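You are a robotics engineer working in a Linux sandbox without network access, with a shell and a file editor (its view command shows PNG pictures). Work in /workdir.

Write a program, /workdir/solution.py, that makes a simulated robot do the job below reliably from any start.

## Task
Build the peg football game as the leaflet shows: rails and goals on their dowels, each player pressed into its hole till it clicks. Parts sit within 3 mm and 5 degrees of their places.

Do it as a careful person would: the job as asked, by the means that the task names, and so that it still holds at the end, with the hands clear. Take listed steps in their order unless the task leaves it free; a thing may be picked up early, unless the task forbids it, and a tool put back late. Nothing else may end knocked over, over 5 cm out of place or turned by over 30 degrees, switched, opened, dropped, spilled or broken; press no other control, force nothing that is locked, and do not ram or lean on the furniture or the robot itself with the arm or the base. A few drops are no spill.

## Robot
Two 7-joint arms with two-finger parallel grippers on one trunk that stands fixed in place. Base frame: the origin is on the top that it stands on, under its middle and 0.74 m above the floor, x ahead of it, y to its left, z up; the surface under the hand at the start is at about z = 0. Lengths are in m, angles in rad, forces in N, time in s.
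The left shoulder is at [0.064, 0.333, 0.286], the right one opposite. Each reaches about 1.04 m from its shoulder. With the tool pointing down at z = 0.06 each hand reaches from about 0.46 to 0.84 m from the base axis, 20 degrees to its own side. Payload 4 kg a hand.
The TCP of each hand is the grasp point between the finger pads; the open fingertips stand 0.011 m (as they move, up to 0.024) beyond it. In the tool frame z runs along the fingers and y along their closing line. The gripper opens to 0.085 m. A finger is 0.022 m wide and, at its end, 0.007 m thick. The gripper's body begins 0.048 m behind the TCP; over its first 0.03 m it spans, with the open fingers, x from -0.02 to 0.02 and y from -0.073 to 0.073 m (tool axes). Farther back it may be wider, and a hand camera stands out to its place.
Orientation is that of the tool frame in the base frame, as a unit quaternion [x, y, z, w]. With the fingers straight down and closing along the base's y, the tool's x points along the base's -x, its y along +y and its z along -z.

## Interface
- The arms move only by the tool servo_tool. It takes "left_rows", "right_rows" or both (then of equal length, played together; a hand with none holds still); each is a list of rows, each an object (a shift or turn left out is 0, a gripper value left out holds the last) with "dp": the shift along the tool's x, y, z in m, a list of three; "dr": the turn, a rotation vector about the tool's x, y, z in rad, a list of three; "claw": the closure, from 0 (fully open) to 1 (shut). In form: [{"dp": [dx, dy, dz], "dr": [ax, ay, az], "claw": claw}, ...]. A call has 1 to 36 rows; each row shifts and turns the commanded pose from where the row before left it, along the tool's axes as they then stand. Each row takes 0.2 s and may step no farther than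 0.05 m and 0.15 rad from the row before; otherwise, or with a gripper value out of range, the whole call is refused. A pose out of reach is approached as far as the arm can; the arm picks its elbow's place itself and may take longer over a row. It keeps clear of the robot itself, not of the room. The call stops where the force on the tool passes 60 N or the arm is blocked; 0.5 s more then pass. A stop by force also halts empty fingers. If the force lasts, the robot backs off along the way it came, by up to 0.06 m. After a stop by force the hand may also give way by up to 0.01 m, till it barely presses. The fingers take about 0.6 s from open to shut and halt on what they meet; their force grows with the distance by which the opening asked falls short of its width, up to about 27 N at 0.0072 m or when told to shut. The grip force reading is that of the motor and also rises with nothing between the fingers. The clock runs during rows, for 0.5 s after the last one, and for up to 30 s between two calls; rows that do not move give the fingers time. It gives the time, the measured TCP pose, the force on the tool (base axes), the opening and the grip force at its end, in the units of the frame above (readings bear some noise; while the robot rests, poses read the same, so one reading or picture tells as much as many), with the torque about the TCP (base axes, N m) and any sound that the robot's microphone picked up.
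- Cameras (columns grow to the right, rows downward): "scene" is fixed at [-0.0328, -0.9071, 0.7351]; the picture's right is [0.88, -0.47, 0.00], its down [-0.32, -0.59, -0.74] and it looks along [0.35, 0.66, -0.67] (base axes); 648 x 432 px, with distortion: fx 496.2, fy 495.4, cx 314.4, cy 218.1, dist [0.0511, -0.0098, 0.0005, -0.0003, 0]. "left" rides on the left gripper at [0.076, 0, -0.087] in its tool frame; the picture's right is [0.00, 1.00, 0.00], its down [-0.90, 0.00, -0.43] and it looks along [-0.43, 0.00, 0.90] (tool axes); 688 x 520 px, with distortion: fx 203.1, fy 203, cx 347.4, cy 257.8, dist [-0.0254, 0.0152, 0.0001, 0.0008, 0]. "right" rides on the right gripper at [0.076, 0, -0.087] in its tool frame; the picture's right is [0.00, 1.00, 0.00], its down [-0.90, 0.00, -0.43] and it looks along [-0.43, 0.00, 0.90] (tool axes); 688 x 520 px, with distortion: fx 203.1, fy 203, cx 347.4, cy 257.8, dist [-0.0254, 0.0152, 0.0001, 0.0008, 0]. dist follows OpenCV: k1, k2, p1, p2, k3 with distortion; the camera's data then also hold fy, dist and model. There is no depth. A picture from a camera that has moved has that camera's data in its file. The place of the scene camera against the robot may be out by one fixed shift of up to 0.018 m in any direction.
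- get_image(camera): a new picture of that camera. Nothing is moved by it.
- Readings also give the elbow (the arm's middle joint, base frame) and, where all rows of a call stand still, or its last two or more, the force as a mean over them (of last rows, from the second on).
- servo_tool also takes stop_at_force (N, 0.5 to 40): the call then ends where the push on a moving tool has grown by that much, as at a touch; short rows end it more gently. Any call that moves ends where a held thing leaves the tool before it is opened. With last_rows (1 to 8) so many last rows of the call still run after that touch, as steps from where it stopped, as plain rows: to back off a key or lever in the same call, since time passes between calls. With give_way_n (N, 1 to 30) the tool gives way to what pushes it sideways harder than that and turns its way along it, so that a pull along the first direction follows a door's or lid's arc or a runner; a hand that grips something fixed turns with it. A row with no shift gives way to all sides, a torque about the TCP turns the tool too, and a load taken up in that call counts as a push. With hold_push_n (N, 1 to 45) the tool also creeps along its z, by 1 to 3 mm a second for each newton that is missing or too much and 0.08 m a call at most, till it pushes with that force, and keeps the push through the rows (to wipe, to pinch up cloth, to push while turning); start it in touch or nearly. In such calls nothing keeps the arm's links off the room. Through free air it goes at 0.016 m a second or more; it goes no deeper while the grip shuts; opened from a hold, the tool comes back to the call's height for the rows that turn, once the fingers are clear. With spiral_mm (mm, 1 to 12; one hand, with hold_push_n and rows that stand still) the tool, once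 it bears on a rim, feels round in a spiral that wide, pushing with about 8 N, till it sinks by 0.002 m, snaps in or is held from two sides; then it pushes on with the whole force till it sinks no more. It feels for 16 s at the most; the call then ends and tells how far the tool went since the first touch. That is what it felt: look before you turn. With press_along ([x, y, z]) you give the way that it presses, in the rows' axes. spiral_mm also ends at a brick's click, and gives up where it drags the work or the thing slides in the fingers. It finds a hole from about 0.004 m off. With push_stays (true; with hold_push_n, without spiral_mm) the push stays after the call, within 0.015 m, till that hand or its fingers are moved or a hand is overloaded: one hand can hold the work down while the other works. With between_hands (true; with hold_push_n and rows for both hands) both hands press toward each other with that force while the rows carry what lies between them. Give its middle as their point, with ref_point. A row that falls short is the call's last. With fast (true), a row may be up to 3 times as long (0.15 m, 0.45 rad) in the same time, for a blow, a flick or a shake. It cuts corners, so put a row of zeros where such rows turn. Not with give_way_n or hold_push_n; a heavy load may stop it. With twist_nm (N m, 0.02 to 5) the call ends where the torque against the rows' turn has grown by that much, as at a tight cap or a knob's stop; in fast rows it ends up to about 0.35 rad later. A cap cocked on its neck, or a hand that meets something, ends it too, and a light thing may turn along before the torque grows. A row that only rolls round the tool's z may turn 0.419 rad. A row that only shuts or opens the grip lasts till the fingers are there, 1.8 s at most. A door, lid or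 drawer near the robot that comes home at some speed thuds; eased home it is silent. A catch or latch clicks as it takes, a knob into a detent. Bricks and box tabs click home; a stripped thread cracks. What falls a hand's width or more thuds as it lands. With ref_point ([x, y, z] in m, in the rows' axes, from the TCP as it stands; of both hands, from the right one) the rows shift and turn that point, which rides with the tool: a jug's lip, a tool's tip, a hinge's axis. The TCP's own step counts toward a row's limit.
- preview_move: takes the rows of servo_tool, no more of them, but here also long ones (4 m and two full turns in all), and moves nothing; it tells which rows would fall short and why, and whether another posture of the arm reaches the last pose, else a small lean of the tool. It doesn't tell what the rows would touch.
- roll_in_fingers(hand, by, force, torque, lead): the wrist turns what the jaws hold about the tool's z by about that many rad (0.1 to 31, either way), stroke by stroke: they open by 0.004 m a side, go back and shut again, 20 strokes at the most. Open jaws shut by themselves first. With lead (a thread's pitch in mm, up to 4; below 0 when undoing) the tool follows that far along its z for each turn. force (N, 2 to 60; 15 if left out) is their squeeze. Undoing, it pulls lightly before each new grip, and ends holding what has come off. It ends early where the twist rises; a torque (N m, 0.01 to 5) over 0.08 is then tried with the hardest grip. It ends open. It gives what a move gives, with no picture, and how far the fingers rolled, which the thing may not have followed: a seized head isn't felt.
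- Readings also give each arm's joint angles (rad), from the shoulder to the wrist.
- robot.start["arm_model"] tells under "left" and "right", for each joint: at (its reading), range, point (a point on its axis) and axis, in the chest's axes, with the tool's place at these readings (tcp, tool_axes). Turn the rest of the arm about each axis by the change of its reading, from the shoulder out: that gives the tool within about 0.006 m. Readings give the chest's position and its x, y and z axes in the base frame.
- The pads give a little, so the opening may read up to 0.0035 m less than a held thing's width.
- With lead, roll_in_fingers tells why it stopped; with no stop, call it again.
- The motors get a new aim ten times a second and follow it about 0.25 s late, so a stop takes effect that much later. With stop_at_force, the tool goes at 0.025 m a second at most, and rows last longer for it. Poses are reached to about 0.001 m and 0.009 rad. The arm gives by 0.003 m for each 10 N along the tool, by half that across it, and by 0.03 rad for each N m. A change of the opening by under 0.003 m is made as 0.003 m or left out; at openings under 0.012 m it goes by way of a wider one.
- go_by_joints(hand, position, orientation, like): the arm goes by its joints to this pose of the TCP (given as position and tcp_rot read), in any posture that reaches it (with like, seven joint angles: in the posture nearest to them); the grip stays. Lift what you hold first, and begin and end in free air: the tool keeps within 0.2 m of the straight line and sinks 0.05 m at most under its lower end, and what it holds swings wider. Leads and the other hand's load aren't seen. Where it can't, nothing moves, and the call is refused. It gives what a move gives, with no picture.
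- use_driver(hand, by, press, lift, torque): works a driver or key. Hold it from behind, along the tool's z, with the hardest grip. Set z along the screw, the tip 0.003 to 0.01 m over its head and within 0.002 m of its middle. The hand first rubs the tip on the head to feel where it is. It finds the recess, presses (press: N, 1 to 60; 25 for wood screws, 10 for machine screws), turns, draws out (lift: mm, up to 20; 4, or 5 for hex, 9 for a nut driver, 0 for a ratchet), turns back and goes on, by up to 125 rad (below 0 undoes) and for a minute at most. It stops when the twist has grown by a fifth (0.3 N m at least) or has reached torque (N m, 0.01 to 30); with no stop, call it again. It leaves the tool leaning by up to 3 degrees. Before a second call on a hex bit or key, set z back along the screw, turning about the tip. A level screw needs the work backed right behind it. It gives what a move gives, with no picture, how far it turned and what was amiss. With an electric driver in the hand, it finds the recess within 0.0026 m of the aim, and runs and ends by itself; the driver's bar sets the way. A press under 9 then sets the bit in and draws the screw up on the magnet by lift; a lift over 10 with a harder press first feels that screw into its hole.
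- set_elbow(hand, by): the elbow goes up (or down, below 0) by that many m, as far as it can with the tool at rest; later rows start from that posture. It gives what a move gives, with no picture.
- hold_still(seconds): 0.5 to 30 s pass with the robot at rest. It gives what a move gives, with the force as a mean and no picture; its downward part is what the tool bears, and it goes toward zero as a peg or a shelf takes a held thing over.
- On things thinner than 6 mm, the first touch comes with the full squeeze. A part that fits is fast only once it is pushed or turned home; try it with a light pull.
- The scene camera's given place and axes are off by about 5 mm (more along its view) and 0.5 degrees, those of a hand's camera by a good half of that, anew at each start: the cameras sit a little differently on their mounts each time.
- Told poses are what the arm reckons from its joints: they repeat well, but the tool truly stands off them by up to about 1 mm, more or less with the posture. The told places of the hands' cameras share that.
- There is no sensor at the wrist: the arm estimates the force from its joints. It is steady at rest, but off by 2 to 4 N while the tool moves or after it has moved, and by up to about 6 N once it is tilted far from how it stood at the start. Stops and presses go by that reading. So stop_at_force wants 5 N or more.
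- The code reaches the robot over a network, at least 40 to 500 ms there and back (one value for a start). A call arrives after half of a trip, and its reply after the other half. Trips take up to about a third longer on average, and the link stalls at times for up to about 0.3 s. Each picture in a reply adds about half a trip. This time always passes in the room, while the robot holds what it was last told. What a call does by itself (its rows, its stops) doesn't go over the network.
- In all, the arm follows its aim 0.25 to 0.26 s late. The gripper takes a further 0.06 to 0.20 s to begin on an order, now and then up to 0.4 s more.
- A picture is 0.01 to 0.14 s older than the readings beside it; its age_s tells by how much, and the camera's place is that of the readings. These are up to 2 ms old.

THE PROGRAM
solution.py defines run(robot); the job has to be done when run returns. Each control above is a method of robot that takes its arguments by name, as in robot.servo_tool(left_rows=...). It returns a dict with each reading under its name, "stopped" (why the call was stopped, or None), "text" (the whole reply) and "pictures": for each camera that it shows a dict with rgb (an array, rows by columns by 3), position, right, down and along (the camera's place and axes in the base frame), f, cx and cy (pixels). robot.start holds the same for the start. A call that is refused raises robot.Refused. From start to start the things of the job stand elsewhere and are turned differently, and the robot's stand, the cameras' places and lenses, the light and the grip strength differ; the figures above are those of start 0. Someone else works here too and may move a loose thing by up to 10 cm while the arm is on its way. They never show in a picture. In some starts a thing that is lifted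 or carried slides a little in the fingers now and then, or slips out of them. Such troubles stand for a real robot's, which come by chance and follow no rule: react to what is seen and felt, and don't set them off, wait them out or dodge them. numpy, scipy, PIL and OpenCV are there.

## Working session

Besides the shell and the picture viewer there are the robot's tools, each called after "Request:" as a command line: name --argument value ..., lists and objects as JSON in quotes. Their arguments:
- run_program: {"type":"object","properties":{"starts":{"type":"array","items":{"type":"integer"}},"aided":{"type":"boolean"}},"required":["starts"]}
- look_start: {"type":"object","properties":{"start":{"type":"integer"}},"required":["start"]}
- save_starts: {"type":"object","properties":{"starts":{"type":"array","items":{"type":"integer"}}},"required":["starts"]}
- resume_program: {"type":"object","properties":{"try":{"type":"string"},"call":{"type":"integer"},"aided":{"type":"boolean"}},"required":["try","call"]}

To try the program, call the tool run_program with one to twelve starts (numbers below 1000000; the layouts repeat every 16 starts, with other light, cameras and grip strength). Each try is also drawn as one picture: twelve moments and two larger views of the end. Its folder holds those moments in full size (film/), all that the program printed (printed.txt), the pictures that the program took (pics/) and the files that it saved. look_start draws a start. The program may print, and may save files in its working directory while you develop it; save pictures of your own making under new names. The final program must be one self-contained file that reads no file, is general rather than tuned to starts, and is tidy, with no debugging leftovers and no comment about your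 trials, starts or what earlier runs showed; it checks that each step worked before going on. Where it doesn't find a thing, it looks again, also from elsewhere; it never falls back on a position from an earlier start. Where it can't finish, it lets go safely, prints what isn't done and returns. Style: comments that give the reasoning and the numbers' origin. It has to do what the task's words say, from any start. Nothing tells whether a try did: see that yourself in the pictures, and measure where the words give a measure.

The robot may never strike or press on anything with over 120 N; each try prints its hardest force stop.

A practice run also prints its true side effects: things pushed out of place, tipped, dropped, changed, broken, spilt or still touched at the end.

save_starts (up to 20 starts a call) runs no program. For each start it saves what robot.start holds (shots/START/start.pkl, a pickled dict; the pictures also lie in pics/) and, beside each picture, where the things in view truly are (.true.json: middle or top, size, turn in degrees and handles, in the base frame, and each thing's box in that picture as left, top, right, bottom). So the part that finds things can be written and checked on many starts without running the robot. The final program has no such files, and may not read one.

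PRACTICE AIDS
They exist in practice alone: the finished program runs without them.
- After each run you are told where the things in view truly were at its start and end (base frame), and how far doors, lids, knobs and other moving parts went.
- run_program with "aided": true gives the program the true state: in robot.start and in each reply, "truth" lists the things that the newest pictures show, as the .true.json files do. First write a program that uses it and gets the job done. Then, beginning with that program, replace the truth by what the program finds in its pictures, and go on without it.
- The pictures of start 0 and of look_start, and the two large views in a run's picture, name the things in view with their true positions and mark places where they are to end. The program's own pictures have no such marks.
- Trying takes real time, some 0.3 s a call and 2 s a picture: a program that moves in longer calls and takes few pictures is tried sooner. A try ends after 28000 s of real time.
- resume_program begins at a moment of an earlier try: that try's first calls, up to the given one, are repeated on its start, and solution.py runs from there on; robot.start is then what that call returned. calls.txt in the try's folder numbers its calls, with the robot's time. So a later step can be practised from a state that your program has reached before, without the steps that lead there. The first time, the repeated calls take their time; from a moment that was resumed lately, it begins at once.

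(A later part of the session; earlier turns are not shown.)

```bash
cd /workdir && cat src/h_job.py
```

```text
# ------------------------------------------------------------------------------------------------
# The job
# ------------------------------------------------------------------------------------------------
ATTEMPTS = 10                                   # a fallen part may take three grips, and each may miss
POOR = 13.0                                     # more than standing a player up and seating it costs
TOLERANCE = 3 * MM                              # from the task


class Builder:
    def __init__(self, robot):
        self.robot = robot
        self.arms = [Arm(robot, "right"), Arm(robot, "left")]
        self.arm = None                         # the one at work; the other is parked
        self.scene = Scene()
        self.load = None                        # the part in the hand
        self.losses = []                        # shapes and spots of the parts that went missing
        self.sought = None                      # the shape of one that has not been looked for yet
        self.dropped = False
        self.vain = collections.Counter()       # searches of the whole table that found nothing
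        self.board_lost = True
        self.first_views = [arm.view_of(robot.start["pictures"][arm.name]) for arm in self.arms]

    # ---- looking ----

    def use(self, arm):
        for other in self.arms:
            if other is not arm:
                other.park()
        self.arm = arm

    def sweep(self):
        """Pictures of the whole table, from three directions about each shoulder."""
        for arm in sorted(self.arms, key=lambda a: a is not self.arm):
            for azimuth in np.array([0.0, -0.75, 0.75]) * np.sign(arm.shoulder[1]):
                self.use(arm)
                spot = arm.shoulder + (0.26 * np.cos(azimuth), 0.26 * np.sin(azimuth), -0.07)
                arm.travel(hand_at(spot, azimuth), gap=FULL_GAP)
                yield arm.look()

    def overviews(self, spot):
        """Pictures from 0.19 m over a spot, which then lies amid what the open fingers leave in
        sight, with a whole side rail around it. Up to three, from headings far apart."""
        headings, room = np.radians(np.arange(0, 360, 20)), self.scene.room()

        def options(arm):
            out = (spot - arm.shoulder) * (1, 1, 0)
            middle = (arm.shoulder + unit(out) * np.clip(norm(out), 0.22, 0.6)) * (1, 1, 0) + 0.19 * UP
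            tools = np.array([hand_at(middle, heading) for heading in headings])
            costs = pose_costs(arm, room, tools, FULL_GAP) + 20 * norm((middle - spot)[:2])
            return np.median(costs) + 0.7 * (arm is not self.arm), arm, tools, costs

        _, arm, tools, costs = min(map(options, self.arms), key=lambda option: option[0])
        self.calibrate(arm)
        costs += 0.1 * np.abs(wrap(headings - yaw_of(arm.tool @ DOWN)))
        taken = []
        for i in np.argsort(costs):
            if costs[i] < IMPOSSIBLE and all(abs(wrap(headings[i] - h)) > 1.6 for h in taken) and arm.can_follow([tools[i]]):
                taken.append(headings[i])
                arm.travel(tools[i], gap=FULL_GAP)
                yield arm.look()

    def find_the_board(self):
        """In the first pictures, or later where it was; then all over the table."""
        near = self.first_views[::-1] if self.scene.board is None else self.overviews(self.scene.board[:3, 3])
        for view in itertools.chain(near, self.sweep()):
            board = find_board(view, BOARD_TOP)
            if board is not None:
                self.scene.board, self.board_lost = board, False
                return
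        raise Trouble("the board is not to be seen")

    def board_in(self, view):
        """Measures the board anew; someone may have moved it."""
        board = fit_board(view, self.scene.board)
        if board is None and not self.load:
            board = find_board(view, BOARD_TOP)
        if board is None:
            self.board_lost = True
            raise Trouble("the board is not where it was")
        self.scene.board = board
        return board

    def calibrate(self, arm):
        """Before an arm's first work: pictures of the board from three headings tell the camera's
        sideways place on the hand; two heights and the board's known level tell the rest."""
        self.use(arm)
        if arm.calibrated or self.board_lost:
            return
        views, boards = [], []
        middle = self.scene.board[:3, 3]
        out = unit((middle - arm.shoulder) * (1, 1, 0))
        azimuth = np.arctan2(out[1], out[0])
        for turn, along, height in ((1.6, 0.03, 0.15), (0, -0.03, 0.19), (0, 0, 0.1), (-1.6, 0.03, 0.15)):
            spot = middle + along * out + height * UP
            arm.travel(arm.raised(hand_at(spot, azimuth + turn), 0), gap=FULL_GAP)
            views.append(arm.look())
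            boards.append(self.board_in(views[-1]))
        mount, board, miss = calibrate(views, boards)
        if miss > 0.8:
            raise Trouble("the board moved while it was measured")
        arm.mount, arm.calibrated, self.scene.board = mount, True, board

    def leads(self, kin):
        """Spots at which parts of these kinds may be: where one went missing, where they were laid
        out, where pictures of the whole table seem to show some, and at last a grid all around."""
        scene = self.scene
        lost = [spot for shape, spot in self.losses[::-1] if shape in kin][:2]
        homes = [T[:3, 3] for shape, T in scene.homes if shape in kin]
        yield from lost
        if homes:
            yield np.mean(homes, 0)
        for view in () if lost else itertools.chain(self.first_views, self.sweep()):
            spots = [T[:3, 3] for shape in kin if scene.missing(shape) for T in sightings(view, shape)]
            spots = [spot for spot in spots if not over_block(scene.board, BOARD_HALF + 0.01, spot)]
            if spots:
                yield np.median(spots, 0)
        middle = (lost + homes + [scene.board[:3, 3]])[0]
        grid = [np.array([x, y, 0]) for x in (0.1, 0.3, 0.5) for y in steps(-0.7, 0.7, 0.2) if np.hypot(x, y) > 0.2]
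        yield from sorted(grid, key=lambda spot: norm(spot - middle))[:10]

    def look_at(self, spot, kin):
        """Notes the parts of these kinds around a spot. Returns spots that want a closer look."""
        scene, views = self.scene, []
        for view in self.overviews(spot):
            views.append(view)
            # A lying player can pass for a standing one, so after a fall the lying are sought first.
            if len(views) > 1 and not self.dropped:
                scene.take_stock(views, kin)
                if not any(map(scene.missing, kin)):
                    return []
        if len(views) < 2:
            return []
        hints = scene.note_strays(views, kin) if self.losses else []
        if any(map(scene.missing, kin)):
            scene.take_stock(views, kin)
        return [hint for hint in hints if norm((hint - spot)[:2]) > 0.06]

    def look_for(self, shape):
        """Looks until the loose parts of a kind are all known, and if it can, those that lie among them."""
        kin = [other for other in SHAPES.values() if other.sort == shape.sort]
        if self.vain[shape] >= 2 or not self.scene.missing(shape):
            return
        for spot in self.leads(kin):
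            for hint in self.look_at(spot, kin)[:1]:
                if self.scene.missing(shape):
                    self.look_at(hint, kin)
            if not self.scene.missing(shape):
                return
        self.vain[shape] += 1

    def miss(self, shape, spot):
        self.losses.append((shape, spot))
        self.sought = shape

    def lose(self, part, why):
        """Forgets where a part is; the next search begins where it was."""
        self.scene.loose.remove(part)
        self.miss(part.shape, part.middle)
        raise Trouble(f"the {part.shape.name} {why}")

    # ---- taking a part ----

    def options(self, parts, ways):
        """The best hands and grips that take one of these parts and have a way on; if all are poor, also
        the pushes that free one. What has been tried before on a part as it lies comes last."""
        scene, options = self.scene, []
        ways = {hold: way for hold, way in ways.items() if way.cost < np.inf}

        def offer(cost, arm, grip, part, T, way):
            cost += way.cost + grip.cost + 0.7 * (arm is not self.arm) + scene.tries(part) + 2 * scene.tries(part, grip)
            if cost < 2 * IMPOSSIBLE:
                options.append((cost, arm, grip, part, T, way))

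        for part in parts:
            room = scene.room(part)
            for (arm, grip), way in ways.items():
                (cost,), (T,) = best_turns(arm, grip, room, part.shape, [part.T], taking=True)
                offer(cost, arm, grip, part, T, way)
        # A part that was laid out is known more exactly, so a tight grip on it is less of a risk.
        if ways and all(option[0] > POOR * (1 if option[3].stray else 1.8) for option in options):
            for part in [part for part in parts if not (part.shape.sort == "player" and upright(part.T))]:
                for arm, push, way in shoves(scene, self.arms, part, ways):
                    offer(0, arm, push, part, part.T, way)
        return sorted(options, key=lambda option: option[0])[:20]

    def plans(self, place):
        """Carries that help to fill a place: a stray part first, as it may lie in the way; then one
        that was laid out; and if none of them can be gripped, a neighbour that bars it is moved."""
        scene = self.scene
        parts, straight = scene.parts(place.shape), straight_ways(scene, self.arms, place)
        for part in [part for part in parts if part.stray]:
            ways = ways_by_stops(scene, self.arms, part, straight)
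            if part.shape.sort == "rail":
                ways.update(ways_by_hand_over(self.arms, part.shape, ways))
            yield from self.options([part], ways)
        yield from self.options([part for part in parts if not part.stray], straight)
        for other in list(scene.loose):
            if any(other is not part and spaces(other.balls, part.balls).min() < 0.04 for part in parts):
                yield from self.options([other], ways_by_stops(scene, self.arms, other))

    def choose(self, place):
        """The first plan that the robot can follow: the part, with its grip and turned as it is to be taken, and its way."""
        for cost, arm, grip, part, T, way in self.plans(place):
            self.use(arm)
            if arm.can_follow([T @ grip.tool, way.T @ grip.tool]):
                note("plan", place.name, arm.name, round(cost, 2), T[:3, 3] / MM, "grip", grip.kind, grip.opening, "tilts", np.degrees([tilt_of(X @ grip.tool @ DOWN) for X in (T, way.T)]).round(), "headings", np.degrees([yaw_of(X @ grip.tool @ DOWN) for X in (T, way.T)]).round(), "to", "place" if way.place else ("hand" if way.taker else "stop", way.T[:3, 3] / MM, round(np.degrees(tilt_of(way.T)))))  #DEV
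                self.scene.tried.append((part.middle, grip.kind))
                part.T, part.grip = T, grip
                return part, way
        raise Trouble("no grip reaches both the part and its place" if self.scene.parts(place.shape)
                      else "no such part is to be seen")

    def look_from_above(self, tool):
        """A pose for a picture before a grip, best with the camera right over the work: with the
        picture from the grip itself, that gives two directions about 35 degrees apart."""
        arm, (heading, _) = self.arm, heading_and_tilt(tool)
        level = flat(tool[0, 3], tool[1, 3], max(CARRY_LEVEL, tool[2, 3] + 0.07), heading)
        shifts = ((-CAMERA_AHEAD, 0, 0), (-0.04, 0.06, 0), (-0.04, -0.06, 0), (0, 0.07, 0), (0, -0.07, 0), (0, 0, 0))
        poses = np.array([arm.raised(hand_at(apply(level, s), heading), 0) for s in shifts])
        costs = arm.strain(poses) + self.scene.room().crowding(poses, arm.gap) + 0.1 * np.arange(len(poses))
        costs += 15 * (poses[:, 2, 3] - CARRY_LEVEL) + 3 * ramp(norm(poses[:, :2, 3] - arm.shoulder[:2]), 0.2, 0.15)
        for i in np.argsort(costs):
            if arm.can_follow([poses[i]]):
                return poses[i]
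        raise Trouble("no pose to look at it is in reach")

    def confirm(self, part):
        """Looks whether a part and its neighbours still stand where they were, and measures them anew."""
        view, before = self.arm.look(), part.T
        best = seek_near(view, part.shape, part.T)
        note("confirm", (best.T[:3, 3] - part.T[:3, 3]) / MM, round(best.share, 2), best.count)  #DEV
        if not part.shows(view, best):
            self.lose(part, "is not where it was")
        part.update(best.T, view)
        if part.T[:3, 0] @ before[:3, 0] < 0:
            raise Trouble("the goal faces the other way")
        tool = part.T @ part.grip.tool
        for other in list(self.scene.loose):
            if other is not part and norm(other.balls[:, :2] - tool[:2, 3]).min() < 0.06:
                best = seek_near(view, other.shape, other.T)
                note("neighbour", other.shape.name, round(best.share, 2), best.count) if best.share < 0.6 else None  #DEV
                if best.share > 0.7 and best.count > 30:
                    other.update(best.T, view)
                elif best.share < 0.35 and best.count > 30 and self.scene.tries(part) == 1:
                    self.lose(other, "next to it is not where it was")
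        if self.scene.room(part).crowding(tool[None], part.grip.opening)[0] > IMPOSSIBLE:
            raise Trouble(f"the {part.shape.name} has too little room for this grip")
        return view

    def take(self, part):
        """Grips a part and lifts it. Someone may move it at any time, so it is looked at from above,
        just over its top and between the fingers."""
        arm, shape, grip = self.arm, part.shape, part.grip

        def hover():
            return part.T @ pose((shape.height + 6 * MM) * grip.up) @ grip.tool

        def refit(views, T, shift, rise, tilt=0.0):
            return fit(views, shape, T, resting(shape, T, shift * MM, rise * MM, tilt), (2.5, 1.5))

        arm.travel(self.look_from_above(part.T @ grip.tool), gap=grip.opening)
        views = [self.confirm(part)]
        arm.travel(hover(), level=0)
        views.append(self.confirm(part))
        if grip.seats and not part.faced:
            arm.travel(arm.raised(hand_at(part.T[:3, 3] + 0.086 * UP, yaw_of(hover() @ DOWN)), 0), level=0)
            self.confirm(part)
            arm.travel(hover(), level=0)
        # Two directions tell its height, and how a fallen one leans; if by under 2 mm, it lies level.
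        part.T = refit(views, part.T, 2, 2, 0.05 * part.stray).T
        note("refit", part.T[:3, 3] / MM, np.degrees(np.arccos(min(1, part.T[2, :3] @ grip.up))).round(1)) if part.stray else None  #DEV
        if norm((part.T[:3, :3] @ grip.up)[:2]) * shape.lever < 2 * MM:
            part.T = refit(views, levelled(part.T, grip.up), 1, 1).T
< truncated lines 276-360 >
...M:
                level = shifted(best.T, (T[2, 3] - best.T[2, 3]) * UP)
                best = fit([view], shape, level, (MM, 0.4 * MM, 0.3 * MM, 0.005, 0.02, 0.005), (2, 1.5))
            new, well = best.T, best.share > 0.6
        change = inv(T) @ best.T  #DEV
        note("in hand", change[:3, 3] / MM, np.degrees(turn_of(change)), round(best.share, 2), best.count, arm.gap / MM, "" if well else "BAD")  #DEV
        if best.share > 0.6:
            part.held = inv(arm.tool) @ new
        return well

    def set_down(self, T):
        """Sets the held part down in a pose, by feel."""
        arm, part = self.arm, self.load
        arm.travel(arm.raised(T @ inv(part.held), CARRY_LEVEL))
        self.in_hand(arm.look())
        tool = T @ inv(part.held)
        if not arm.play([shifted(tool, 0.014 * UP), shifted(tool, 3 * MM * UP)], step=0.004, stop_at_force=6):
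            arm.push_down(8 * MM, 5)
        note("set down", (arm.tool[:3, 3] - tool[:3, 3]) / MM, arm.force)  #DEV
        if part.shape.sort == "player" and not part.stray and arm.tool[2, 3] > tool[2, 3] + ENGAGE / 2:
            arm.feel_for_hole()
        arm.let_go(part.grip.opening)
        self.load, part.T = None, T
        self.scene.loose.append(part)
        arm.go([shifted(arm.aim, part.shape.height * UP)], step=0.01)

    def hand_over(self, way):
        """Passes the held rail to the other hand, and returns that hand's way."""
        giver, part = self.arm, self.load
        taker, grip, turn, onward = way.taker
        meeting, given = way.T @ inv(part.held), part.grip
        giver.travel(self.level(meeting), level=meeting[2, 3])
        giver.go([meeting])
        T = giver.tool @ part.held @ turn
        far, near = (T @ pose(distance * UP) @ grip.tool for distance in (0.12, 0.035))
        taker.travel(far, level=far[2, 3], gap=40 * MM)
        try:
            taker.go([near])
            # It may have slid and turned between the giver's pads.
            pads = apply(inv(T) @ giver.tool, (0, 0, 0.012))
            poses = [T @ about(pads, flat(0, y, 0, yaw)) for y in steps(-10, 10, 1) * MM for yaw in steps(-0.15, 0.15, 0.015)]
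            best = seek([taker.look()], part.shape, poses, (2 * MM, MM, MM, 0.01, 0.01, 0.01))
            note("offered", (inv(T) @ best.T)[:3, 3] / MM, np.degrees(turn_of(inv(T) @ best.T)), round(best.share, 2), best.count)  #DEV
            if best.share < 0.55:
                raise Trouble("the rail is not where it was offered")
            taker.go([best.T @ pose(0.025 * UP) @ grip.tool])
            taker.lower(best.T @ grip.tool)
            if not self.shut_on(taker, part, grip, best.T):
                raise Trouble("the other hand did not get hold of the rail")
        except Trouble:
            taker.play([far])
            raise
        self.arm = taker
        stops = self.scene.stops(part) or [levelled(part.T, UP)]
        costs, turned = best_turns(taker, grip, self.scene.room(), part.shape, stops)
        part.T = turned[costs.argmin()]             # where it goes if it has to be put back
        giver.let_go(40 * MM)
        giver.go([shifted(giver.aim, 0.1 * way.T[:3, :3] @ given.up)], step=0.02)
        giver.park()
        taker.go([self.level(taker.aim)])
        return onward

    # ---- putting it in ----

    def put(self, place, seat):
        """Feels the held part onto its dowels or into its hole, pushes it down and lets go."""
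        arm, part, shape = self.arm, self.load, place.shape
        player, side_rail = shape.sort == "player", shape.name == "side rail"

        def measure(shift=0.0):
            view = arm.look()
            self.in_hand(view)
            return self.board_in(view) @ seat @ flat(shift, 0, 0) @ inv(part.held)

        # An end rail sits only 2.5 mm behind its goal, so it comes down 5 mm farther out.
        out = 5 * MM * unit(self.scene.board[:3, :3] @ seat[:3, 3]) * (shape.name == "end rail")
        # A side rail meets the end rails' tops before its dowels.
        left = shape.height if side_rail else ENGAGE
        arm.travel(arm.raised(shifted(self.scene.board @ seat @ inv(part.held), out), CARRY_LEVEL))
        arm.lower(shifted(measure(), out + (left + 6 * MM) * UP))
        # It has just 0.5 mm of play at each end; if it catches there, it is tried a little along itself.
        shifts = iter(np.array([1.2, -1.2, 2.4, -2.4]) * MM if side_rail else ())
        shift, misses, arm.clicked = 0.0, 0, False
        while True:
            home = measure(shift)
            arm.settle(shifted(home, (left + 4 * MM) * UP), apply(part.held, shape.joints))
            arm.push_down(left + 8 * MM, 6, 1.5 * MM)
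            left = arm.tool[2, 3] - home[2, 3]
            note("stage 1", (arm.tool[:3, 3] - home[:3, 3]) / MM, arm.force, arm.clicked, arm.reply[arm.name + "_ft_torque"])  #DEV
            # A peg sticks as soon as its chamfer is in; the dowels are a sliding fit.
            if left < (ENGAGE - 1.4 * MM if player else 3 * MM):
                break
            further = next(shifts, None) if left > ENGAGE + MM else None
            shift, misses = (shift, misses + 1) if further is None else (further, misses)
            if misses >= 2 and further is None:
                arm.feel_for_hole()
                left = arm.tool[2, 3] - home[2, 3]
                note("after spiral", (arm.tool[:3, 3] - home[:3, 3]) / MM)  #DEV
                if left < (ENGAGE - 1.4 * MM if player else 7 * MM):
                    break
            if misses >= 4:
                raise Trouble(f"the {shape.name} does not go in")
            arm.rise(5 * MM)
        if player:
            arm.press_straight(home, 25, -1.5 * MM)      # the pads slip beyond about 20 N
        elif left > 1.5 * MM:
            arm.push_down(left + 6 * MM, 12)
            note("stage 2", (arm.tool[:3, 3] - home[:3, 3]) / MM, arm.force, arm.clicked)  #DEV
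        arm.let_go(part.grip.opening)
        self.load, place.filled = None, True
        place.done = place.clicked = player and arm.clicked

    def pressing_pose(self, place, spot):
        """The shut fingertips on a spot, with the hand that can get there. A leaning tool touches
        it with the tips' low edge."""
        options = [(heading, lean) for lean in LEANS for heading in np.radians(np.arange(0, 360, 15))]
        tools = [hand_at(spot, heading, lean)
                 @ pose((-np.sign(lean) * (FINGER_HALF - 0.5 * MM) * (abs(lean) > 0.2), 0, -tip_reach(0)))
                 for heading, lean in options]
        for arm in sorted(self.arms, key=lambda a: a is not self.arm):
            extra = [6 * lean ** 2 + 0.1 * abs(wrap(heading - yaw_of(arm.tool @ DOWN))) for heading, lean in options]
            costs = pose_costs(arm, self.scene.room(place), tools, 0) + extra
            for i in np.argsort(costs)[:60:4]:
                if costs[i] < IMPOSSIBLE:
                    self.use(arm)
                    if arm.can_follow([tools[i]]):
                        note("pressing pose", arm.name, np.degrees(options[i]), round(costs[i], 2))  #DEV
                        return tools[i]
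        raise Trouble("no hand reaches its top")

    def lean_of(self, place):
        """How far the head of a player that is not yet home stands beside its place."""
        view = self.arm.look()
        seat, leans = self.board_in(view) @ place.seat, np.radians(steps(-8, 8, 2))
        poses = [seat @ about(place.shape.joints[0], pose(z * UP, (a, b, 0)))
                 for z in steps(0, 10, 1) * MM for a in leans for b in leans]
        best = seek([view], place.shape, poses, (0.4 * MM, 0.4 * MM, 2 * MM, 0.04, 0.04, 0.005))
        note("seat", (inv(seat) @ best.T)[:3, 3] / MM, np.degrees(turn_of(inv(seat) @ best.T)), round(best.share, 2), best.count)  #DEV
        return (apply(best.T, place.shape.tops[0]) - apply(seat, place.shape.tops[0])) * (1, 1, 0) * (best.share > 0.6)

    def press(self, place, top):
        """Presses a part home with the shut fingertips, which take more force than the pads' friction.
        Returns how far its top then stands above where it should be."""
        loose_peg = place.shape.sort == "player" and not place.clicked
        # A player that leans is met where its head is, and drawn upright.
        off = self.lean_of(place) if loose_peg else np.zeros(3)
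        home = self.pressing_pose(place, apply(self.scene.board @ place.seat, top))
        arm = self.arm
        arm.go([arm.raised(arm.aim, 0.11)])
        arm.travel(shifted(home, off + 0.016 * UP), level=0.11, gap=0)
        arm.clicked = False
        if loose_peg:
            arm.settle(shifted(home, off + 0.012 * UP), np.zeros((1, 3)))
            arm.push_down(0.018, 6)
            arm.press_straight(pose(np.append(arm.tool[:2, 3] - off[:2], home[2, 3])), 45, -2 * TOLERANCE)
            place.clicked = arm.clicked
        else:
            arm.push_down(0.024, 15, 2 * MM)
        height = arm.tool[2, 3] - home[2, 3]
        note("pressed", (arm.tool[:3, 3] - home[:3, 3]) / MM, arm.force, arm.clicked)  #DEV
        arm.go([shifted(home, 0.02 * UP)])
        return height

    def secure(self, place):
        """Presses a part home and feels whether it sits. One that doesn't counts as loose again."""
        heights = [self.press(place, top) for top in place.shape.tops]
        player = place.shape.sort == "player"
        if min(heights) < -1.5 * TOLERANCE or max(heights) > TOLERANCE and not player:
            place.filled = place.clicked = False
            self.miss(place.shape, apply(self.scene.board, place.seat[:3, 3]))
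            raise Trouble("it does not sit on its place")
        # One that stands right down under the full push has clicked unheard, amid some other sound.
        place.clicked |= max(heights) < MM
        if player and not place.clicked:
            raise Trouble("it has not clicked yet")
        place.done = True

    # ---- the whole ----

    def recover(self):
        """Brings the hands and the knowledge of the scene in order after a step that went wrong."""
        arm, part = self.arm, self.load
        for other in self.arms:
            if other.barred:
                other.back_off()
        if part and arm.gap < part.grip.width - PADS_GIVE:
            note("DROPPED", part.shape.name, arm.tool[:3, 3] / MM)  #DEV
            self.load, self.dropped = None, True
            self.miss(part.shape, apply(arm.tool, part.held[:3, 3]))
            arm.go([arm.raised(arm.aim, CARRY_LEVEL)])
        elif part:
            self.use(arm)
            arm.rise(0.016, step=0.005)
            self.set_down(part.T)
        if arm and arm.wound_up:
            arm.park()
        if self.board_lost:
            self.find_the_board()
        if self.sought:
            shape, self.sought = self.sought, None
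            self.look_for(shape)

    def attempt(self, name, action, *arguments):
        """Runs an action from an orderly state; a trouble is printed and left to the next attempt."""
        try:
            self.recover()
            action(*arguments)
        except (Trouble, self.robot.Refused) as trouble:
            print(f"{name}: {trouble}")

    def carry(self, place):
        """Brings a part to a place, or one stop nearer to it."""
        if not self.scene.parts(place.shape):
            self.look_for(place.shape)
        part, way = self.choose(place)
        arm, board = self.arm, self.scene.board
        if way.taker:
            self.calibrate(way.taker[0])
        self.calibrate(arm)
        if part.grip.width == 0:
            return self.shove(part, way)
        self.take(part)
        if way.taker:
            way = self.hand_over(way)
        if way.place:
            self.put(place, inv(board) @ way.T)
        else:
            part.stray = True
            self.set_down(way.T)

    def fill(self, place):
        # A player that slipped as it went in may already stick in its hole.
        for part in self.scene.parts(place.shape):
            off = apply(inv(self.scene.board @ place.seat), part.T[:3, 3])
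            if place.shape.sort == "player" and upright(part.T) and norm(off[:2]) < TOLERANCE and off[2] < 0.7 * ENGAGE:
                self.scene.loose.remove(part)
                place.filled = True
        if not place.filled:
            self.carry(place)
        if place.filled and not place.done:
            self.secure(place)

    def build(self):
        """The leaflet's steps in their order. A place that keeps failing waits till the others of
        its step are filled; the next step begins only when this one is whole."""
        for step in self.scene.steps:
            for place in 2 * step:
                for _ in range(ATTEMPTS):
                    if not place.done:
                        self.attempt(place.name, self.fill, place)
            if not all(place.done for place in step):
                return False
        return True

    def inspect(self):
        """Looks over the whole game once more. A part that no picture bears out will be felt for."""
        doubtful = self.scene.places
        for view in self.overviews(self.scene.board[:3, 3]):
            board = self.board_in(view)
            fits = {place: fit([view], place.shape, board @ place.seat, (MM, MM, MM, 0, 0, 0.01)) for place in doubtful}
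            note("inspect", *[f"{f.share:.2f}/{f.count}/{norm(f.T[:3, 3] - apply(board, p.seat[:3, 3])) / MM:.1f}" for p, f in fits.items()])  #DEV
            doubtful = [place for place, best in fits.items() if best.share < 0.5 or best.count < 30
                        or norm(best.T[:3, 3] - apply(board, place.seat[:3, 3])) > 2 * MM]
            if not doubtful:
                break
        for place in doubtful:
            place.done = False

    def finish(self):
        """Puts back what the hand still holds, or else lowers it where it is; takes both hands away."""
        for _ in range(3):
            try:
                if self.load:
                    self.recover()
                for arm in self.arms:
                    arm.park()
                return
            except (Trouble, self.robot.Refused) as trouble:
                print(trouble)
                if self.load:
                    self.arm.push_down(self.arm.tool[2, 3], 6, 4 * MM)
                    self.arm.set_gap(self.load.grip.opening)
                    self.load = None


def run(robot):
    robot = Log(robot)  #DEV
    builder = Builder(robot)
    hook(builder)  #DEV
    try:
        for shape in reversed(SHAPES.values()):
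            builder.attempt(f"the {shape.name}s", builder.look_for, shape)
        if builder.build():
            builder.attempt("the last look", builder.inspect)
            builder.build()
    finally:
        builder.finish()
        robot.save()  #DEV
    undone = [place.name for place in builder.scene.places if not place.done]
    print("Not done: " + "; ".join(undone) if undone else "The game is built.")
```

```bash
cd /workdir && sed -n 272,365p src/h_job.py
```

```text
        part.T = refit(views, part.T, 2, 2, 0.05 * part.stray).T
        note("refit", part.T[:3, 3] / MM, np.degrees(np.arccos(min(1, part.T[2, :3] @ grip.up))).round(1)) if part.stray else None  #DEV
        if norm((part.T[:3, :3] @ grip.up)[:2]) * shape.lever < 2 * MM:
            part.T = refit(views, levelled(part.T, grip.up), 1, 1).T
        arm.settle(hover(), np.zeros((1, 3)), 1.2 * MM)
        short = 0.0
        if arm.play([part.T @ grip.tool], step=0.005, stop_at_force=8):
            # Beside a fallen part, the fingertips may touch the ground just before they are there.
            short = max(arm.tool[2, 3] - (part.T @ grip.tool)[2, 3], 0) + 1.5 * MM
            note("short", short / MM)  #DEV
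            if short > 4 * MM * part.stray:
                self.scene.tried.append((part.middle, grip.kind))
                self.lose(part, "cannot be reached: the fingers met something")
            arm.rise(1.5 * MM)
        view = arm.look()
        both = refit([views[0], view], part.T, 2, 1)
        close = fit([view], shape, both.T, resting(shape, both.T, MM, 0), (1.5,))
        note("both", (both.T[:3, 3] - part.T[:3, 3]) / MM, round(both.share, 2), round(close.share, 2), close.count, both.T[:3, 3] / MM, (close.T[:3, 3] - both.T[:3, 3]) / MM)  #DEV
        if not part.shows(view, close):
            self.lose(part, "moved")
        part.T = close.T
        if not short:
            arm.settle(part.T @ grip.tool, np.zeros((1, 3)), 1.0 * MM)
        if not self.shut_on(arm, part, grip, part.T):
            self.lose(part, "is not between the fingers")
        self.scene.loose.remove(part)
        self.load = part
        arm.rise(0.016, step=0.005)
        if shape.sort == "rail":
            # A drooping rail would sweep over the board, so its hold is checked before it is carried.
            high = arm.raised(arm.aim, CARRY_LEVEL)
            arm.go([high, arm.raised(self.level(high), 0)])
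            if not self.in_hand(arm.look()) and self.scene.tries(part) < 4:
                raise Trouble("the rail has sagged in the fingers")

    def shove(self, part, way):
        """Pushes a part along with the shut fingers. It may roll or swerve, so it is looked for anew."""
        arm, move = self.arm, way.T[:3, 3] - part.T[:3, 3]
        arm.travel(self.look_from_above(part.T @ part.grip.tool), gap=28 * MM)
        self.confirm(part)
        start = part.T @ part.grip.tool
        above = shifted(start, 0.03 * UP)
        arm.travel(above, level=0, gap=0)
        arm.settle(above, np.zeros((1, 3)), 1.2 * MM)
        if not arm.play([start], step=0.005, stop_at_force=8):
            arm.play([shifted(start, move)], step=0.005, stop_at_force=8)
        note("shoved", (arm.tool[:3, 3] - start[:3, 3]) / MM, move / MM, arm.force)  #DEV
        part.T = shifted(part.T, (arm.tool[:3, 3] - start[:3, 3]) * (1, 1, 0))
        arm.play([shifted(arm.aim, -4 * MM * unit(move)), shifted(arm.aim, 0.04 * UP - 4 * MM * unit(move))], step=0.01)
        self.lose(part, "had to be pushed to where it can be gripped")

    def shut_on(self, arm, part, grip, T):
        """Shuts the fingers on a part at the pose T, and tells whether they hold it; if not, they open again."""
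        arm.set_gap(0)
        note("gripped", arm.gap / MM, arm.force, (inv(arm.tool) @ T)[:3, 3] / MM)  #DEV
        if abs(arm.gap - grip.width) > PADS_GIVE:
            arm.set_gap(grip.opening)
            return False
        # The closing fingers have centred the part and squared it to their pads.
        planned = inv(grip.tool)
        part.grip, part.held = grip, shifted(planned, (inv(arm.tool) @ T - planned)[:3, 3] * (1, 0, 1))
        return True

    def level(self, tool):
        """The tool's pose turned so that the held part hangs level."""
        return levelled(tool, self.load.held[:3, :3] @ self.load.grip.up)

    def in_hand(self, view):
        """Measures the held part in the tool's frame, and tells whether it is held well. It may have
        slid down the pads, and turned between them. One camera can hardly tell a player's slide from
        a shift toward the fingers' far side, nor see a rail's height and pitch; so small changes
        count as shifts, large ones as slides, and a rail is left to level itself on the dowels."""
        arm, part = self.arm, self.load
        shape, T = part.shape, arm.tool @ part.held
        if arm.gap < part.grip.width - PADS_GIVE:
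            raise Trouble(f"the {shape.name} slipped out of the fingers")
        if not part.grip.seats:
            return True
        if shape.sort == "rail":
            best = fit([view], shape, T, (0.2 * MM, 0.4 * MM, 3 * MM, 0, 0.03, 0.005), (2.5, 1.5))
            change = inv(T) @ best.T
            new = T @ flat(0, change[1, 3], 0, yaw_of(change))
            well = best.share > 0.5 and tilt_of(change) < 0.07
        else:
            pads = apply(inv(part.held), (0, 0, 0.012))
            poses = [T @ about(pads, pose(-slide * UP, (0, pitch, 0)))
                     for slide in steps(-1, 14, 1) * MM for pitch in np.radians(steps(-12, 12, 3))]
            best = seek([view], shape, poses, (0.4 * MM, 0.4 * MM, 3 * MM, 0.005, 0.03, 0.005))
            if abs(best.T[2, 3] - T[2, 3]) < 1.3 * MM:
                level = shifted(best.T, (T[2, 3] - best.T[2, 3]) * UP)
                best = fit([view], shape, level, (MM, 0.4 * MM, 0.3 * MM, 0.005, 0.02, 0.005), (2, 1.5))
            new, well = best.T, best.share > 0.6
        change = inv(T) @ best.T  #DEV
        note("in hand", change[:3, 3] / MM, np.degrees(turn_of(change)), round(best.share, 2), best.count, arm.gap / MM, "" if well else "BAD")  #DEV
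```

```bash
cd /workdir && cat src/a_head.py src/e_arm.py
```

```text
"""Builds the peg football game: red players, blue players, goals, end rails, side rails.

Every part goes through the same cycle: find it with a hand camera, pick the hand and grip that
reach both the part and its place, measure part and board in one picture just over the place,
feel it in, press it home and look whether it sits. Lengths are in m, angles in rad, forces in N.
"""
import collections
import copy
import itertools

import cv2
import numpy as np
from scipy.optimize import least_squares
from scipy.spatial.transform import Rotation

MM = 0.001
UP = np.array([0.0, 0.0, 1.0])
DOWN = np.diag([1.0, -1.0, -1.0, 1.0])             # turns a frame so that its z points down

# ------------------------------------------------------------------------------------------------
# The game. Sizes are measured on close pictures of the parts. The board's frame lies in the middle
# of its top, x toward the blue end.
# ------------------------------------------------------------------------------------------------
BOARD_HALF = np.array([165, 110]) * MM
BOARD_TOP = 22 * MM                                # over the table
TRAY_FLOOR, TRAY_RIM = 4 * MM, 14 * MM
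TRAYS = {"orange": (208, 295), "teal": (220, 320)}         # their sizes in mm
RACK_TOP = 15 * MM                                 # the block in which the players stand
RACK_RIM = 17 * MM                                 # it reaches this far beyond the outer ones
PITCH_HALF = np.array([147.6, 92.7]) * MM          # middles of the white lines
BOX_FRONT, BOX_HALF, CIRCLE = 88 * MM, 49.2 * MM, 27.3 * MM
ENGAGE = 10 * MM                                   # length of a player's peg and of a dowel

# The leaflet's steps 2 to 6 in their order, places as in its view from above: part, x and y in mm,
# turn. A goal's own x points to its net, which faces away from the pitch.
STEPS = [
    ("red player", [(-105, 0, 0), (-65, 55, 0), (-45, 0, 0), (-65, -55, 0), (20, -55, 0), (65, 55, 0)]),
    ("blue player", [(105, 0, 0), (65, -55, 0), (45, 0, 0), (20, 55, 0), (-20, 55, 0), (-20, -55, 0)]),
    ("goal", [(-137.5, 0, np.pi), (137.5, 0, 0)]),
    ("end rail", [(-158, 0, np.pi / 2), (158, 0, np.pi / 2)]),
    ("side rail", [(0, -103, 0), (0, 103, 0)]),
]

# ------------------------------------------------------------------------------------------------
# The hand (from the robot's data sheet; the fingertips' reach from touching the board)
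# ------------------------------------------------------------------------------------------------
FULL_GAP = 85.2 * MM
FINGER_HALF = 11 * MM


def tip_reach(gap):
    """How far the fingertips stand beyond the TCP: the linkage draws them back as they open."""
    return np.interp(gap / MM, [0, 15, 32, 50, 65, 76, 85], [22.8, 22.8, 22.0, 20.1, 17.1, 14.0, 10.0]) * MM


def hand_boxes(gap):
    """The hand as boxes (low and high corner, tool axes): the body, the camera, and each finger's
    pad, backing and linkage. The fingers' sizes are read off their outline in the hand's picture."""
    g, tip = gap / 2, tip_reach(gap)
    boxes = [((-0.022, -0.075, -0.08), (0.022, 0.075, -0.046))]
    for inner, outer, half, back, front in ((-0.0004, 0.009, 0.0118, -0.02, tip + 0.0007),
                                            (0.003, 0.017, 0.012, -0.02, tip - 0.01),
                                            (-0.002, 0.045, 0.02, -0.05, tip - 0.036)):
        boxes += [((-half, g + inner, back), (half, g + outer, front)),
                  ((-half, -g - outer, back), (half, -g - inner, front))]
    return np.array(boxes)


class Trouble(Exception):
    """A step did not work out; the caller looks again and starts it anew."""


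# ------------------------------------------------------------------------------------------------
# Poses are 4 x 4 matrices
# ------------------------------------------------------------------------------------------------
def pose(p=(0, 0, 0), turn=(0, 0, 0)):
    T = np.eye(4)
    T[:3, :3] = Rotation.from_rotvec(turn).as_matrix()
    T[:3, 3] = p
    return T


def flat(x, y, z, yaw=0.0):
    return pose((x, y, z), (0, 0, yaw))


def hand_at(p, heading, lean=0.0):
    """The tool at p, pointing down, its camera toward `heading`; `lean` lowers the camera's side."""
    return flat(*p, heading) @ pose(turn=(0, lean, 0)) @ DOWN


def about(point, move):
    """A move whose turn is about a point."""
    return pose(point) @ move @ pose(-np.asarray(point))


def inv(T):
    return np.linalg.inv(T)


def apply(T, points):
    return np.asarray(points) @ T[:3, :3].T + T[:3, 3]


def apply_each(poses, points):
    return points @ poses[:, :3, :3].transpose(0, 2, 1) + poses[:, None, :3, 3]


def shifted(T, by):
    return pose(by) @ T


def turn_of(T):
    return Rotation.from_matrix(T[:3, :3]).as_rotvec()


def yaw_of(T):
    return np.arctan2(T[1, 0] - T[0, 1], T[0, 0] + T[1, 1])


def tilt_of(T):
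    return np.arccos(np.clip(T[2, 2], -1, 1))


def upright(T):
    return T[..., 2, 2] > 0.7


def levelled(T, up):
    """A pose turned by the least angle that makes one of its own directions point up."""
    now = T[:3, :3] @ up
    return about(T[:3, 3], pose(turn=unit(np.cross(now, UP)) * np.arccos(np.clip(now[2], -1, 1)))) @ T


def wrap(angle):
    return (angle + np.pi) % (2 * np.pi) - np.pi


def norm(v):
    return np.linalg.norm(v, axis=-1)


def dot(a, b):
    return (a * b).sum(-1)


def unit(v):
    return v / np.maximum(norm(v), 1e-12)[..., None]


def ramp(v, lo, hi):
    return np.clip((v - lo) / (hi - lo), 0, 1)


def steps(low, high, step):
    return np.arange(low, high + step / 2, step)




# ------------------------------------------------------------------------------------------------
# One arm
# ------------------------------------------------------------------------------------------------
UPPER_ARM, FOREARM, WRIST_TO_TCP = 0.4208, 0.3143, 0.3095      # from the arm model's joint axes
ELBOW_UP = [-0.6, 0.2, 0, 1.87, 0, 1.1, 0]                     # either arm's joints where it is parked
CARRY_LEVEL = 0.125        # TCP height at which a held goal or peg passes 15 mm over a seated goal


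def angle_about(a, b, axis):
    return np.arctan2(dot(np.cross(a, b), axis), dot(a, b))


def heading_and_tilt(tool):
    """Splits a tool's orientation into its camera's heading and its tilt from straight down."""
    heading = yaw_of(tool @ DOWN)
    return heading, turn_of(tool @ DOWN @ flat(0, 0, 0, -heading))


def rows_between(start, poses):
    rows = []
    for T in poses:
        step, start = inv(start) @ T, T
        rows.append({"dp": step[:3, 3].tolist(), "dr": turn_of(step).tolist()})
    return rows


class Arm:
    def __init__(self, robot, name):
        self.robot, self.name = robot, name
        model = robot.start["arm_model"][name]
        self.shoulder = np.append(model["point"][0][:2], model["point"][1][2]) + robot.start["chest position"]
        self.roll_sense = np.sign(np.dot(model["axis"][6], model["tool_axes"][2]))
        self.mount, self.calibrated = np.eye(4), False
        self.clicked = self.barred = False
        self.read(robot.start)
        self.aim = self.tool        # rows are steps from the commanded pose, so it is tracked here

    def read(self, reply):
        self.tool = pose(reply[self.name + "_position"], Rotation.from_quat(reply[self.name + "_tcp_rot"]).as_rotvec())
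        self.gap = reply[self.name + "_finger_gap"]
        self.force = np.array(reply[self.name + "_contact_force"])
        self.joints = reply[self.name + "_joint angles"]
        self.roll = self.roll_sense * self.joints[6]
        self.clicked |= any(sound in str(reply.get("heard")) for sound in ("snap", "click"))
        self.reply = reply  #DEV

    def view_of(self, picture):
        return View(picture, self.mount, self.tool, self.gap)

    def look(self):
        return self.view_of(self.robot.get_image(camera=self.name)["pictures"][self.name])

    # ---- what the arm can reach ----

    def posture(self, tools):
        """Shoulder-to-wrist distance and the three wrist angles for tool poses, with the elbow up."""
        y, z = tools[..., :3, 1], tools[..., :3, 2]
        out = tools[..., :3, 3] - WRIST_TO_TCP * z - self.shoulder
        span, ahead = norm(out), unit(out)
        side = unit(np.cross(UP, ahead))
        c = np.clip((UPPER_ARM ** 2 + span ** 2 - FOREARM ** 2) / (2 * UPPER_ARM * span), -1, 1)[..., None]
        forearm = unit(out - UPPER_ARM * (c * ahead + np.sqrt(1 - c * c) * np.cross(ahead, side)))
        hinge = unit(np.cross(forearm, z))
        return span, angle_about(side, hinge, forearm), angle_about(forearm, z, hinge), angle_about(hinge, -y, z)

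    def strain(self, tools):
        """0 for easy poses, 1 near a limit and steeply more beyond it. The elbow's range allows a
        span of 0.244 to 0.735 m; the wrist flips when straight, bends to 2.04 and rolls to 3.05.
        The forearm meets the other arm when the wrist comes within 0.16 m of that arm's foot."""
        span, twist, bend, roll = self.posture(tools)
        across = norm((tools[..., :3, 3] - WRIST_TO_TCP * tools[..., :3, 2] - self.shoulder * (1, -1, 1))[..., :2])
        limits = ((span, 0.28, 0.255), (span, 0.68, 0.72), (bend, 0.3, 0.12), (bend, 1.8, 1.98),
                  (np.abs(twist), 1.1, 1.7), (np.abs(roll), 2.6, 2.92), (across, 0.2, 0.178))
        return sum(np.maximum((value - easy) / (hard - easy), 0) ** 4 for value, easy, hard in limits)

    def raised(self, tools, level):
        """Poses lifted to a level, or higher where the wrist would come too near the shoulder."""
        tools = np.array(tools)
        out = tools[..., :3, 3] - WRIST_TO_TCP * tools[..., :3, 2] - self.shoulder
        lack = 0.265 ** 2 - dot(out[..., :2], out[..., :2])
        clear = (lack > 0) * np.maximum(np.sqrt(np.abs(lack)) - out[..., 2], 0)
        tools[..., 2, 3] += np.maximum(level - tools[..., 2, 3], clear)
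        return tools

    def route(self, start, goal, roll, level=CARRY_LEVEL):
        """Poses that lead up to a level, across and down to the goal, and the wrist's roll there.
        The way bends round the arm's own foot, and the wrist turns the way its joint allows."""
        a, b = self.raised(start, level), self.raised(goal, level)
        (heading_a, tilt_a), (heading_b, tilt_b) = heading_and_tilt(a), heading_and_tilt(b)
        out_a, out_b = a[:3, 3] - self.shoulder, b[:3, 3] - self.shoulder
        ways = []
        for turn in wrap(heading_b - heading_a) + 2 * np.pi * np.array([0, -1, 1]):
            count = int(max(norm(out_b - out_a) / 0.04, np.hypot(turn, norm(tilt_b - tilt_a)) / 0.135)) + 1
            way = []
            for t in np.arange(count + 1) / count:
                out = out_a + t * (out_b - out_a)
                least = min(0.27, (1 - t) * norm(out_a[:2]) + t * norm(out_b[:2]))
                out[:2] *= max(1, least / norm(out[:2]))
                tool = pose(self.shoulder + out, tilt_a + t * (tilt_b - tilt_a)) @ hand_at((0, 0, 0), heading_a + t * turn)
                way.append(self.raised(tool, level))
            rolls = np.unwrap(np.append(roll, self.posture(np.array(way))[3]))
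            ways.append((abs(rolls[-1]), way, rolls[-1]))
        _, way, roll = min(ways, key=lambda w: w[0])
        return way + [goal], roll

    def can_follow(self, goals):
        """Asks the robot whether the routes through these poses are in reach and clear of itself."""
        poses, roll = [self.aim], self.roll
        for goal in goals:
            way, roll = self.route(poses[-1], goal, roll)
            poses += way[:-2:4] + way[-2:]
        if len(poses) > 37:
            poses = [poses[i] for i in np.linspace(0, len(poses) - 1, 37).round().astype(int)]
        reply = self.robot.preview_move(**{self.name + "_rows": rows_between(self.aim, poses[1:])})
        note("preview", reply["text"][:300]) if "fall short" in reply["text"] else None  #DEV
        return "fall short" not in reply["text"]

    # ---- moving ----

    def play(self, poses, step=0.045, gap=None, **options):
        """Moves through the poses in rows of at most `step` and 0.14 rad. Returns why it stopped, if it did."""
        fine = [self.aim]
        for T in poses:
            start, move = fine[-1], inv(fine[-1]) @ T
            count = int(np.ceil(max(norm(move[:3, 3]) / step, norm(turn_of(move)) / 0.14) - 1e-6))
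            fine += [start @ pose(t * move[:3, 3], t * turn_of(move)) for t in np.linspace(0, 1, count + 1)[1:]]
        rows = rows_between(self.aim, fine[1:]) or [{}]
        if gap is not None:
            rows[0]["claw"] = float(np.clip(1 - gap / FULL_GAP, 0, 1))
        for first in range(0, len(rows), 36):
            reply = self.robot.servo_tool(**{self.name + "_rows": rows[first:first + 36]}, **options)
            self.read(reply)
            self.barred = "out of reach" in reply["text"]
            stopped = reply["stopped"] or self.barred and "the pose is out of reach"
            if stopped:
                note("stopped", stopped[:200], reply.get("heard"), reply["text"][:200] * (not reply["stopped"])) if "stop_at_force" not in options or "force on the tool changed" not in stopped else None  #DEV
                self.aim = self.tool
                return stopped
        self.aim = fine[-1]
        return None

    def go(self, poses, **options):
        """A move through free air, which has to arrive. After a miss the next rows count from where
        the tool stands, so the last pose is asked for once more."""
        for way in (poses, poses[-1:]):
            stopped = self.play(way, **options)
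            if stopped:
                raise Trouble(f"the {self.name} hand was stopped: {stopped}")
            if norm(self.tool[:3, 3] - self.aim[:3, 3]) < 12 * MM:
                return
            self.aim = self.tool
        raise Trouble(f"the {self.name} hand did not arrive")

    def lower(self, goal):
        """A short way down where something may be in the way. 8 N is twice the force reading's error."""
        self.go([goal], step=0.005, stop_at_force=8)

    def travel(self, goal, level=CARRY_LEVEL, **options):
        self.go(self.route(self.aim, goal, self.roll, level)[0], **options)

    def rise(self, height, **options):
        self.go([shifted(self.aim, height * UP)], **options)

    def settle(self, goal, points, within=0.55 * MM):
        """Brings points that ride on the tool to where the goal has them. Each aim is met with a
        fresh error of about 0.5 mm and 0.3 degrees, so only half of a small miss is asked for again."""
        for _ in range(5):
            miss = norm((apply(goal, points) - apply(self.tool, points)) * (1, 1, 0.4)).max()
            if miss < within:
                break
            rest = inv(self.tool) @ goal
            share = 1.0 if miss > 1.5 * MM else 0.5
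            self.go([self.aim @ pose(share * rest[:3, 3], share * turn_of(rest))])
        note("settled", (miss / MM).round(2)) if miss > 1.2 * MM else None  #DEV

    def set_gap(self, gap):
        self.play([], gap=gap)

    def push_down(self, distance, force, step=1.2 * MM):
        """Goes down till the push has grown by `force`; tells whether it did. At 6 mm/s the arm's
        lag of 0.25 s adds about 4 N."""
        return self.play([shifted(self.aim, -distance * UP)], step=step, stop_at_force=force) is not None

    def press_straight(self, goal, force, depth):
        """Presses down in steps of 2 mm (5 N) till it clicks, the push reaches `force` or the tool
        is `depth` above the goal. The loaded arm bends sideways, which would cock a peg by several
        degrees and jam it, so each step also steers back over the goal."""
        for step in range(25):
            if self.clicked or self.force[2] > force or self.tool[2, 3] < goal[2, 3] + depth:
                break
            drift = (goal[:3, 3] - self.tool[:3, 3]) * (1, 1, 0)
            down = 2 * MM * (norm(drift) < 1.5 * MM or step % 3 == 2)
            if self.play([shifted(self.aim, 0.7 * drift - down * UP)]):
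                break
            trace.append(((self.tool[:3, 3] - goal[:3, 3]) / MM).round(1).tolist() + [self.force[2]])  #DEV
        note("press", len(trace), trace[-2:], self.clicked); trace.clear()  #DEV

    def let_go(self, opening):
        """The arm is unloaded first, or it would spring down as the fingers open."""
        self.go([shifted(self.aim, self.tool[:3, 3] - self.aim[:3, 3])])
        self.set_gap(opening)

    def feel_for_hole(self):
        """Lets the robot spiral on the rim until the part sinks."""
        down = (self.tool[:3, :3].T @ -UP).tolist()
        self.read(self.robot.servo_tool(**{self.name + "_rows": [{}] * 3}, hold_push_n=8, spiral_mm=3, press_along=down))
        self.aim = self.tool
        note("spiral", self.reply["stopped"], self.reply.get("heard"))  #DEV

    def back_off(self):
        """From the edge of its reach, the way up and toward its own side is nearly always open."""
        aside = np.clip(self.shoulder[1] - self.tool[1, 3], -0.06, 0.06)
        self.play([shifted(self.aim, (0, aside, 0.05))], step=0.01, stop_at_force=8)

    @property
    def wound_up(self):
        """Work close to its foot can leave the shoulder turned round, where its joints soon run out."""
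        return abs(self.joints[0]) > 2 or self.joints[1] < -0.1

    def park(self):
        """Waits high on its own side, 35 degrees outward, where the other arm never has to go."""
        outward = 0.6 * np.sign(self.shoulder[1])
        spot = hand_at(self.shoulder + (0.34 * np.cos(outward), 0.34 * np.sin(outward), -0.03), outward)
        if self.wound_up:
            self.play(self.route(self.aim, spot, self.roll, 0.18)[0])
        elif norm((self.tool - spot)[:3, 3]) > 0.02:
            self.travel(spot, level=0.18)
        if self.wound_up and self.tool[2, 3] > 0.17:
            self.read(self.robot.go_by_joints(hand=self.name, position=spot[:3, 3].tolist(), like=ELBOW_UP,
                                              orientation=Rotation.from_matrix(spot[:3, :3]).as_quat().tolist()))
            self.aim = self.tool
            note("unwound", self.joints)  #DEV
```

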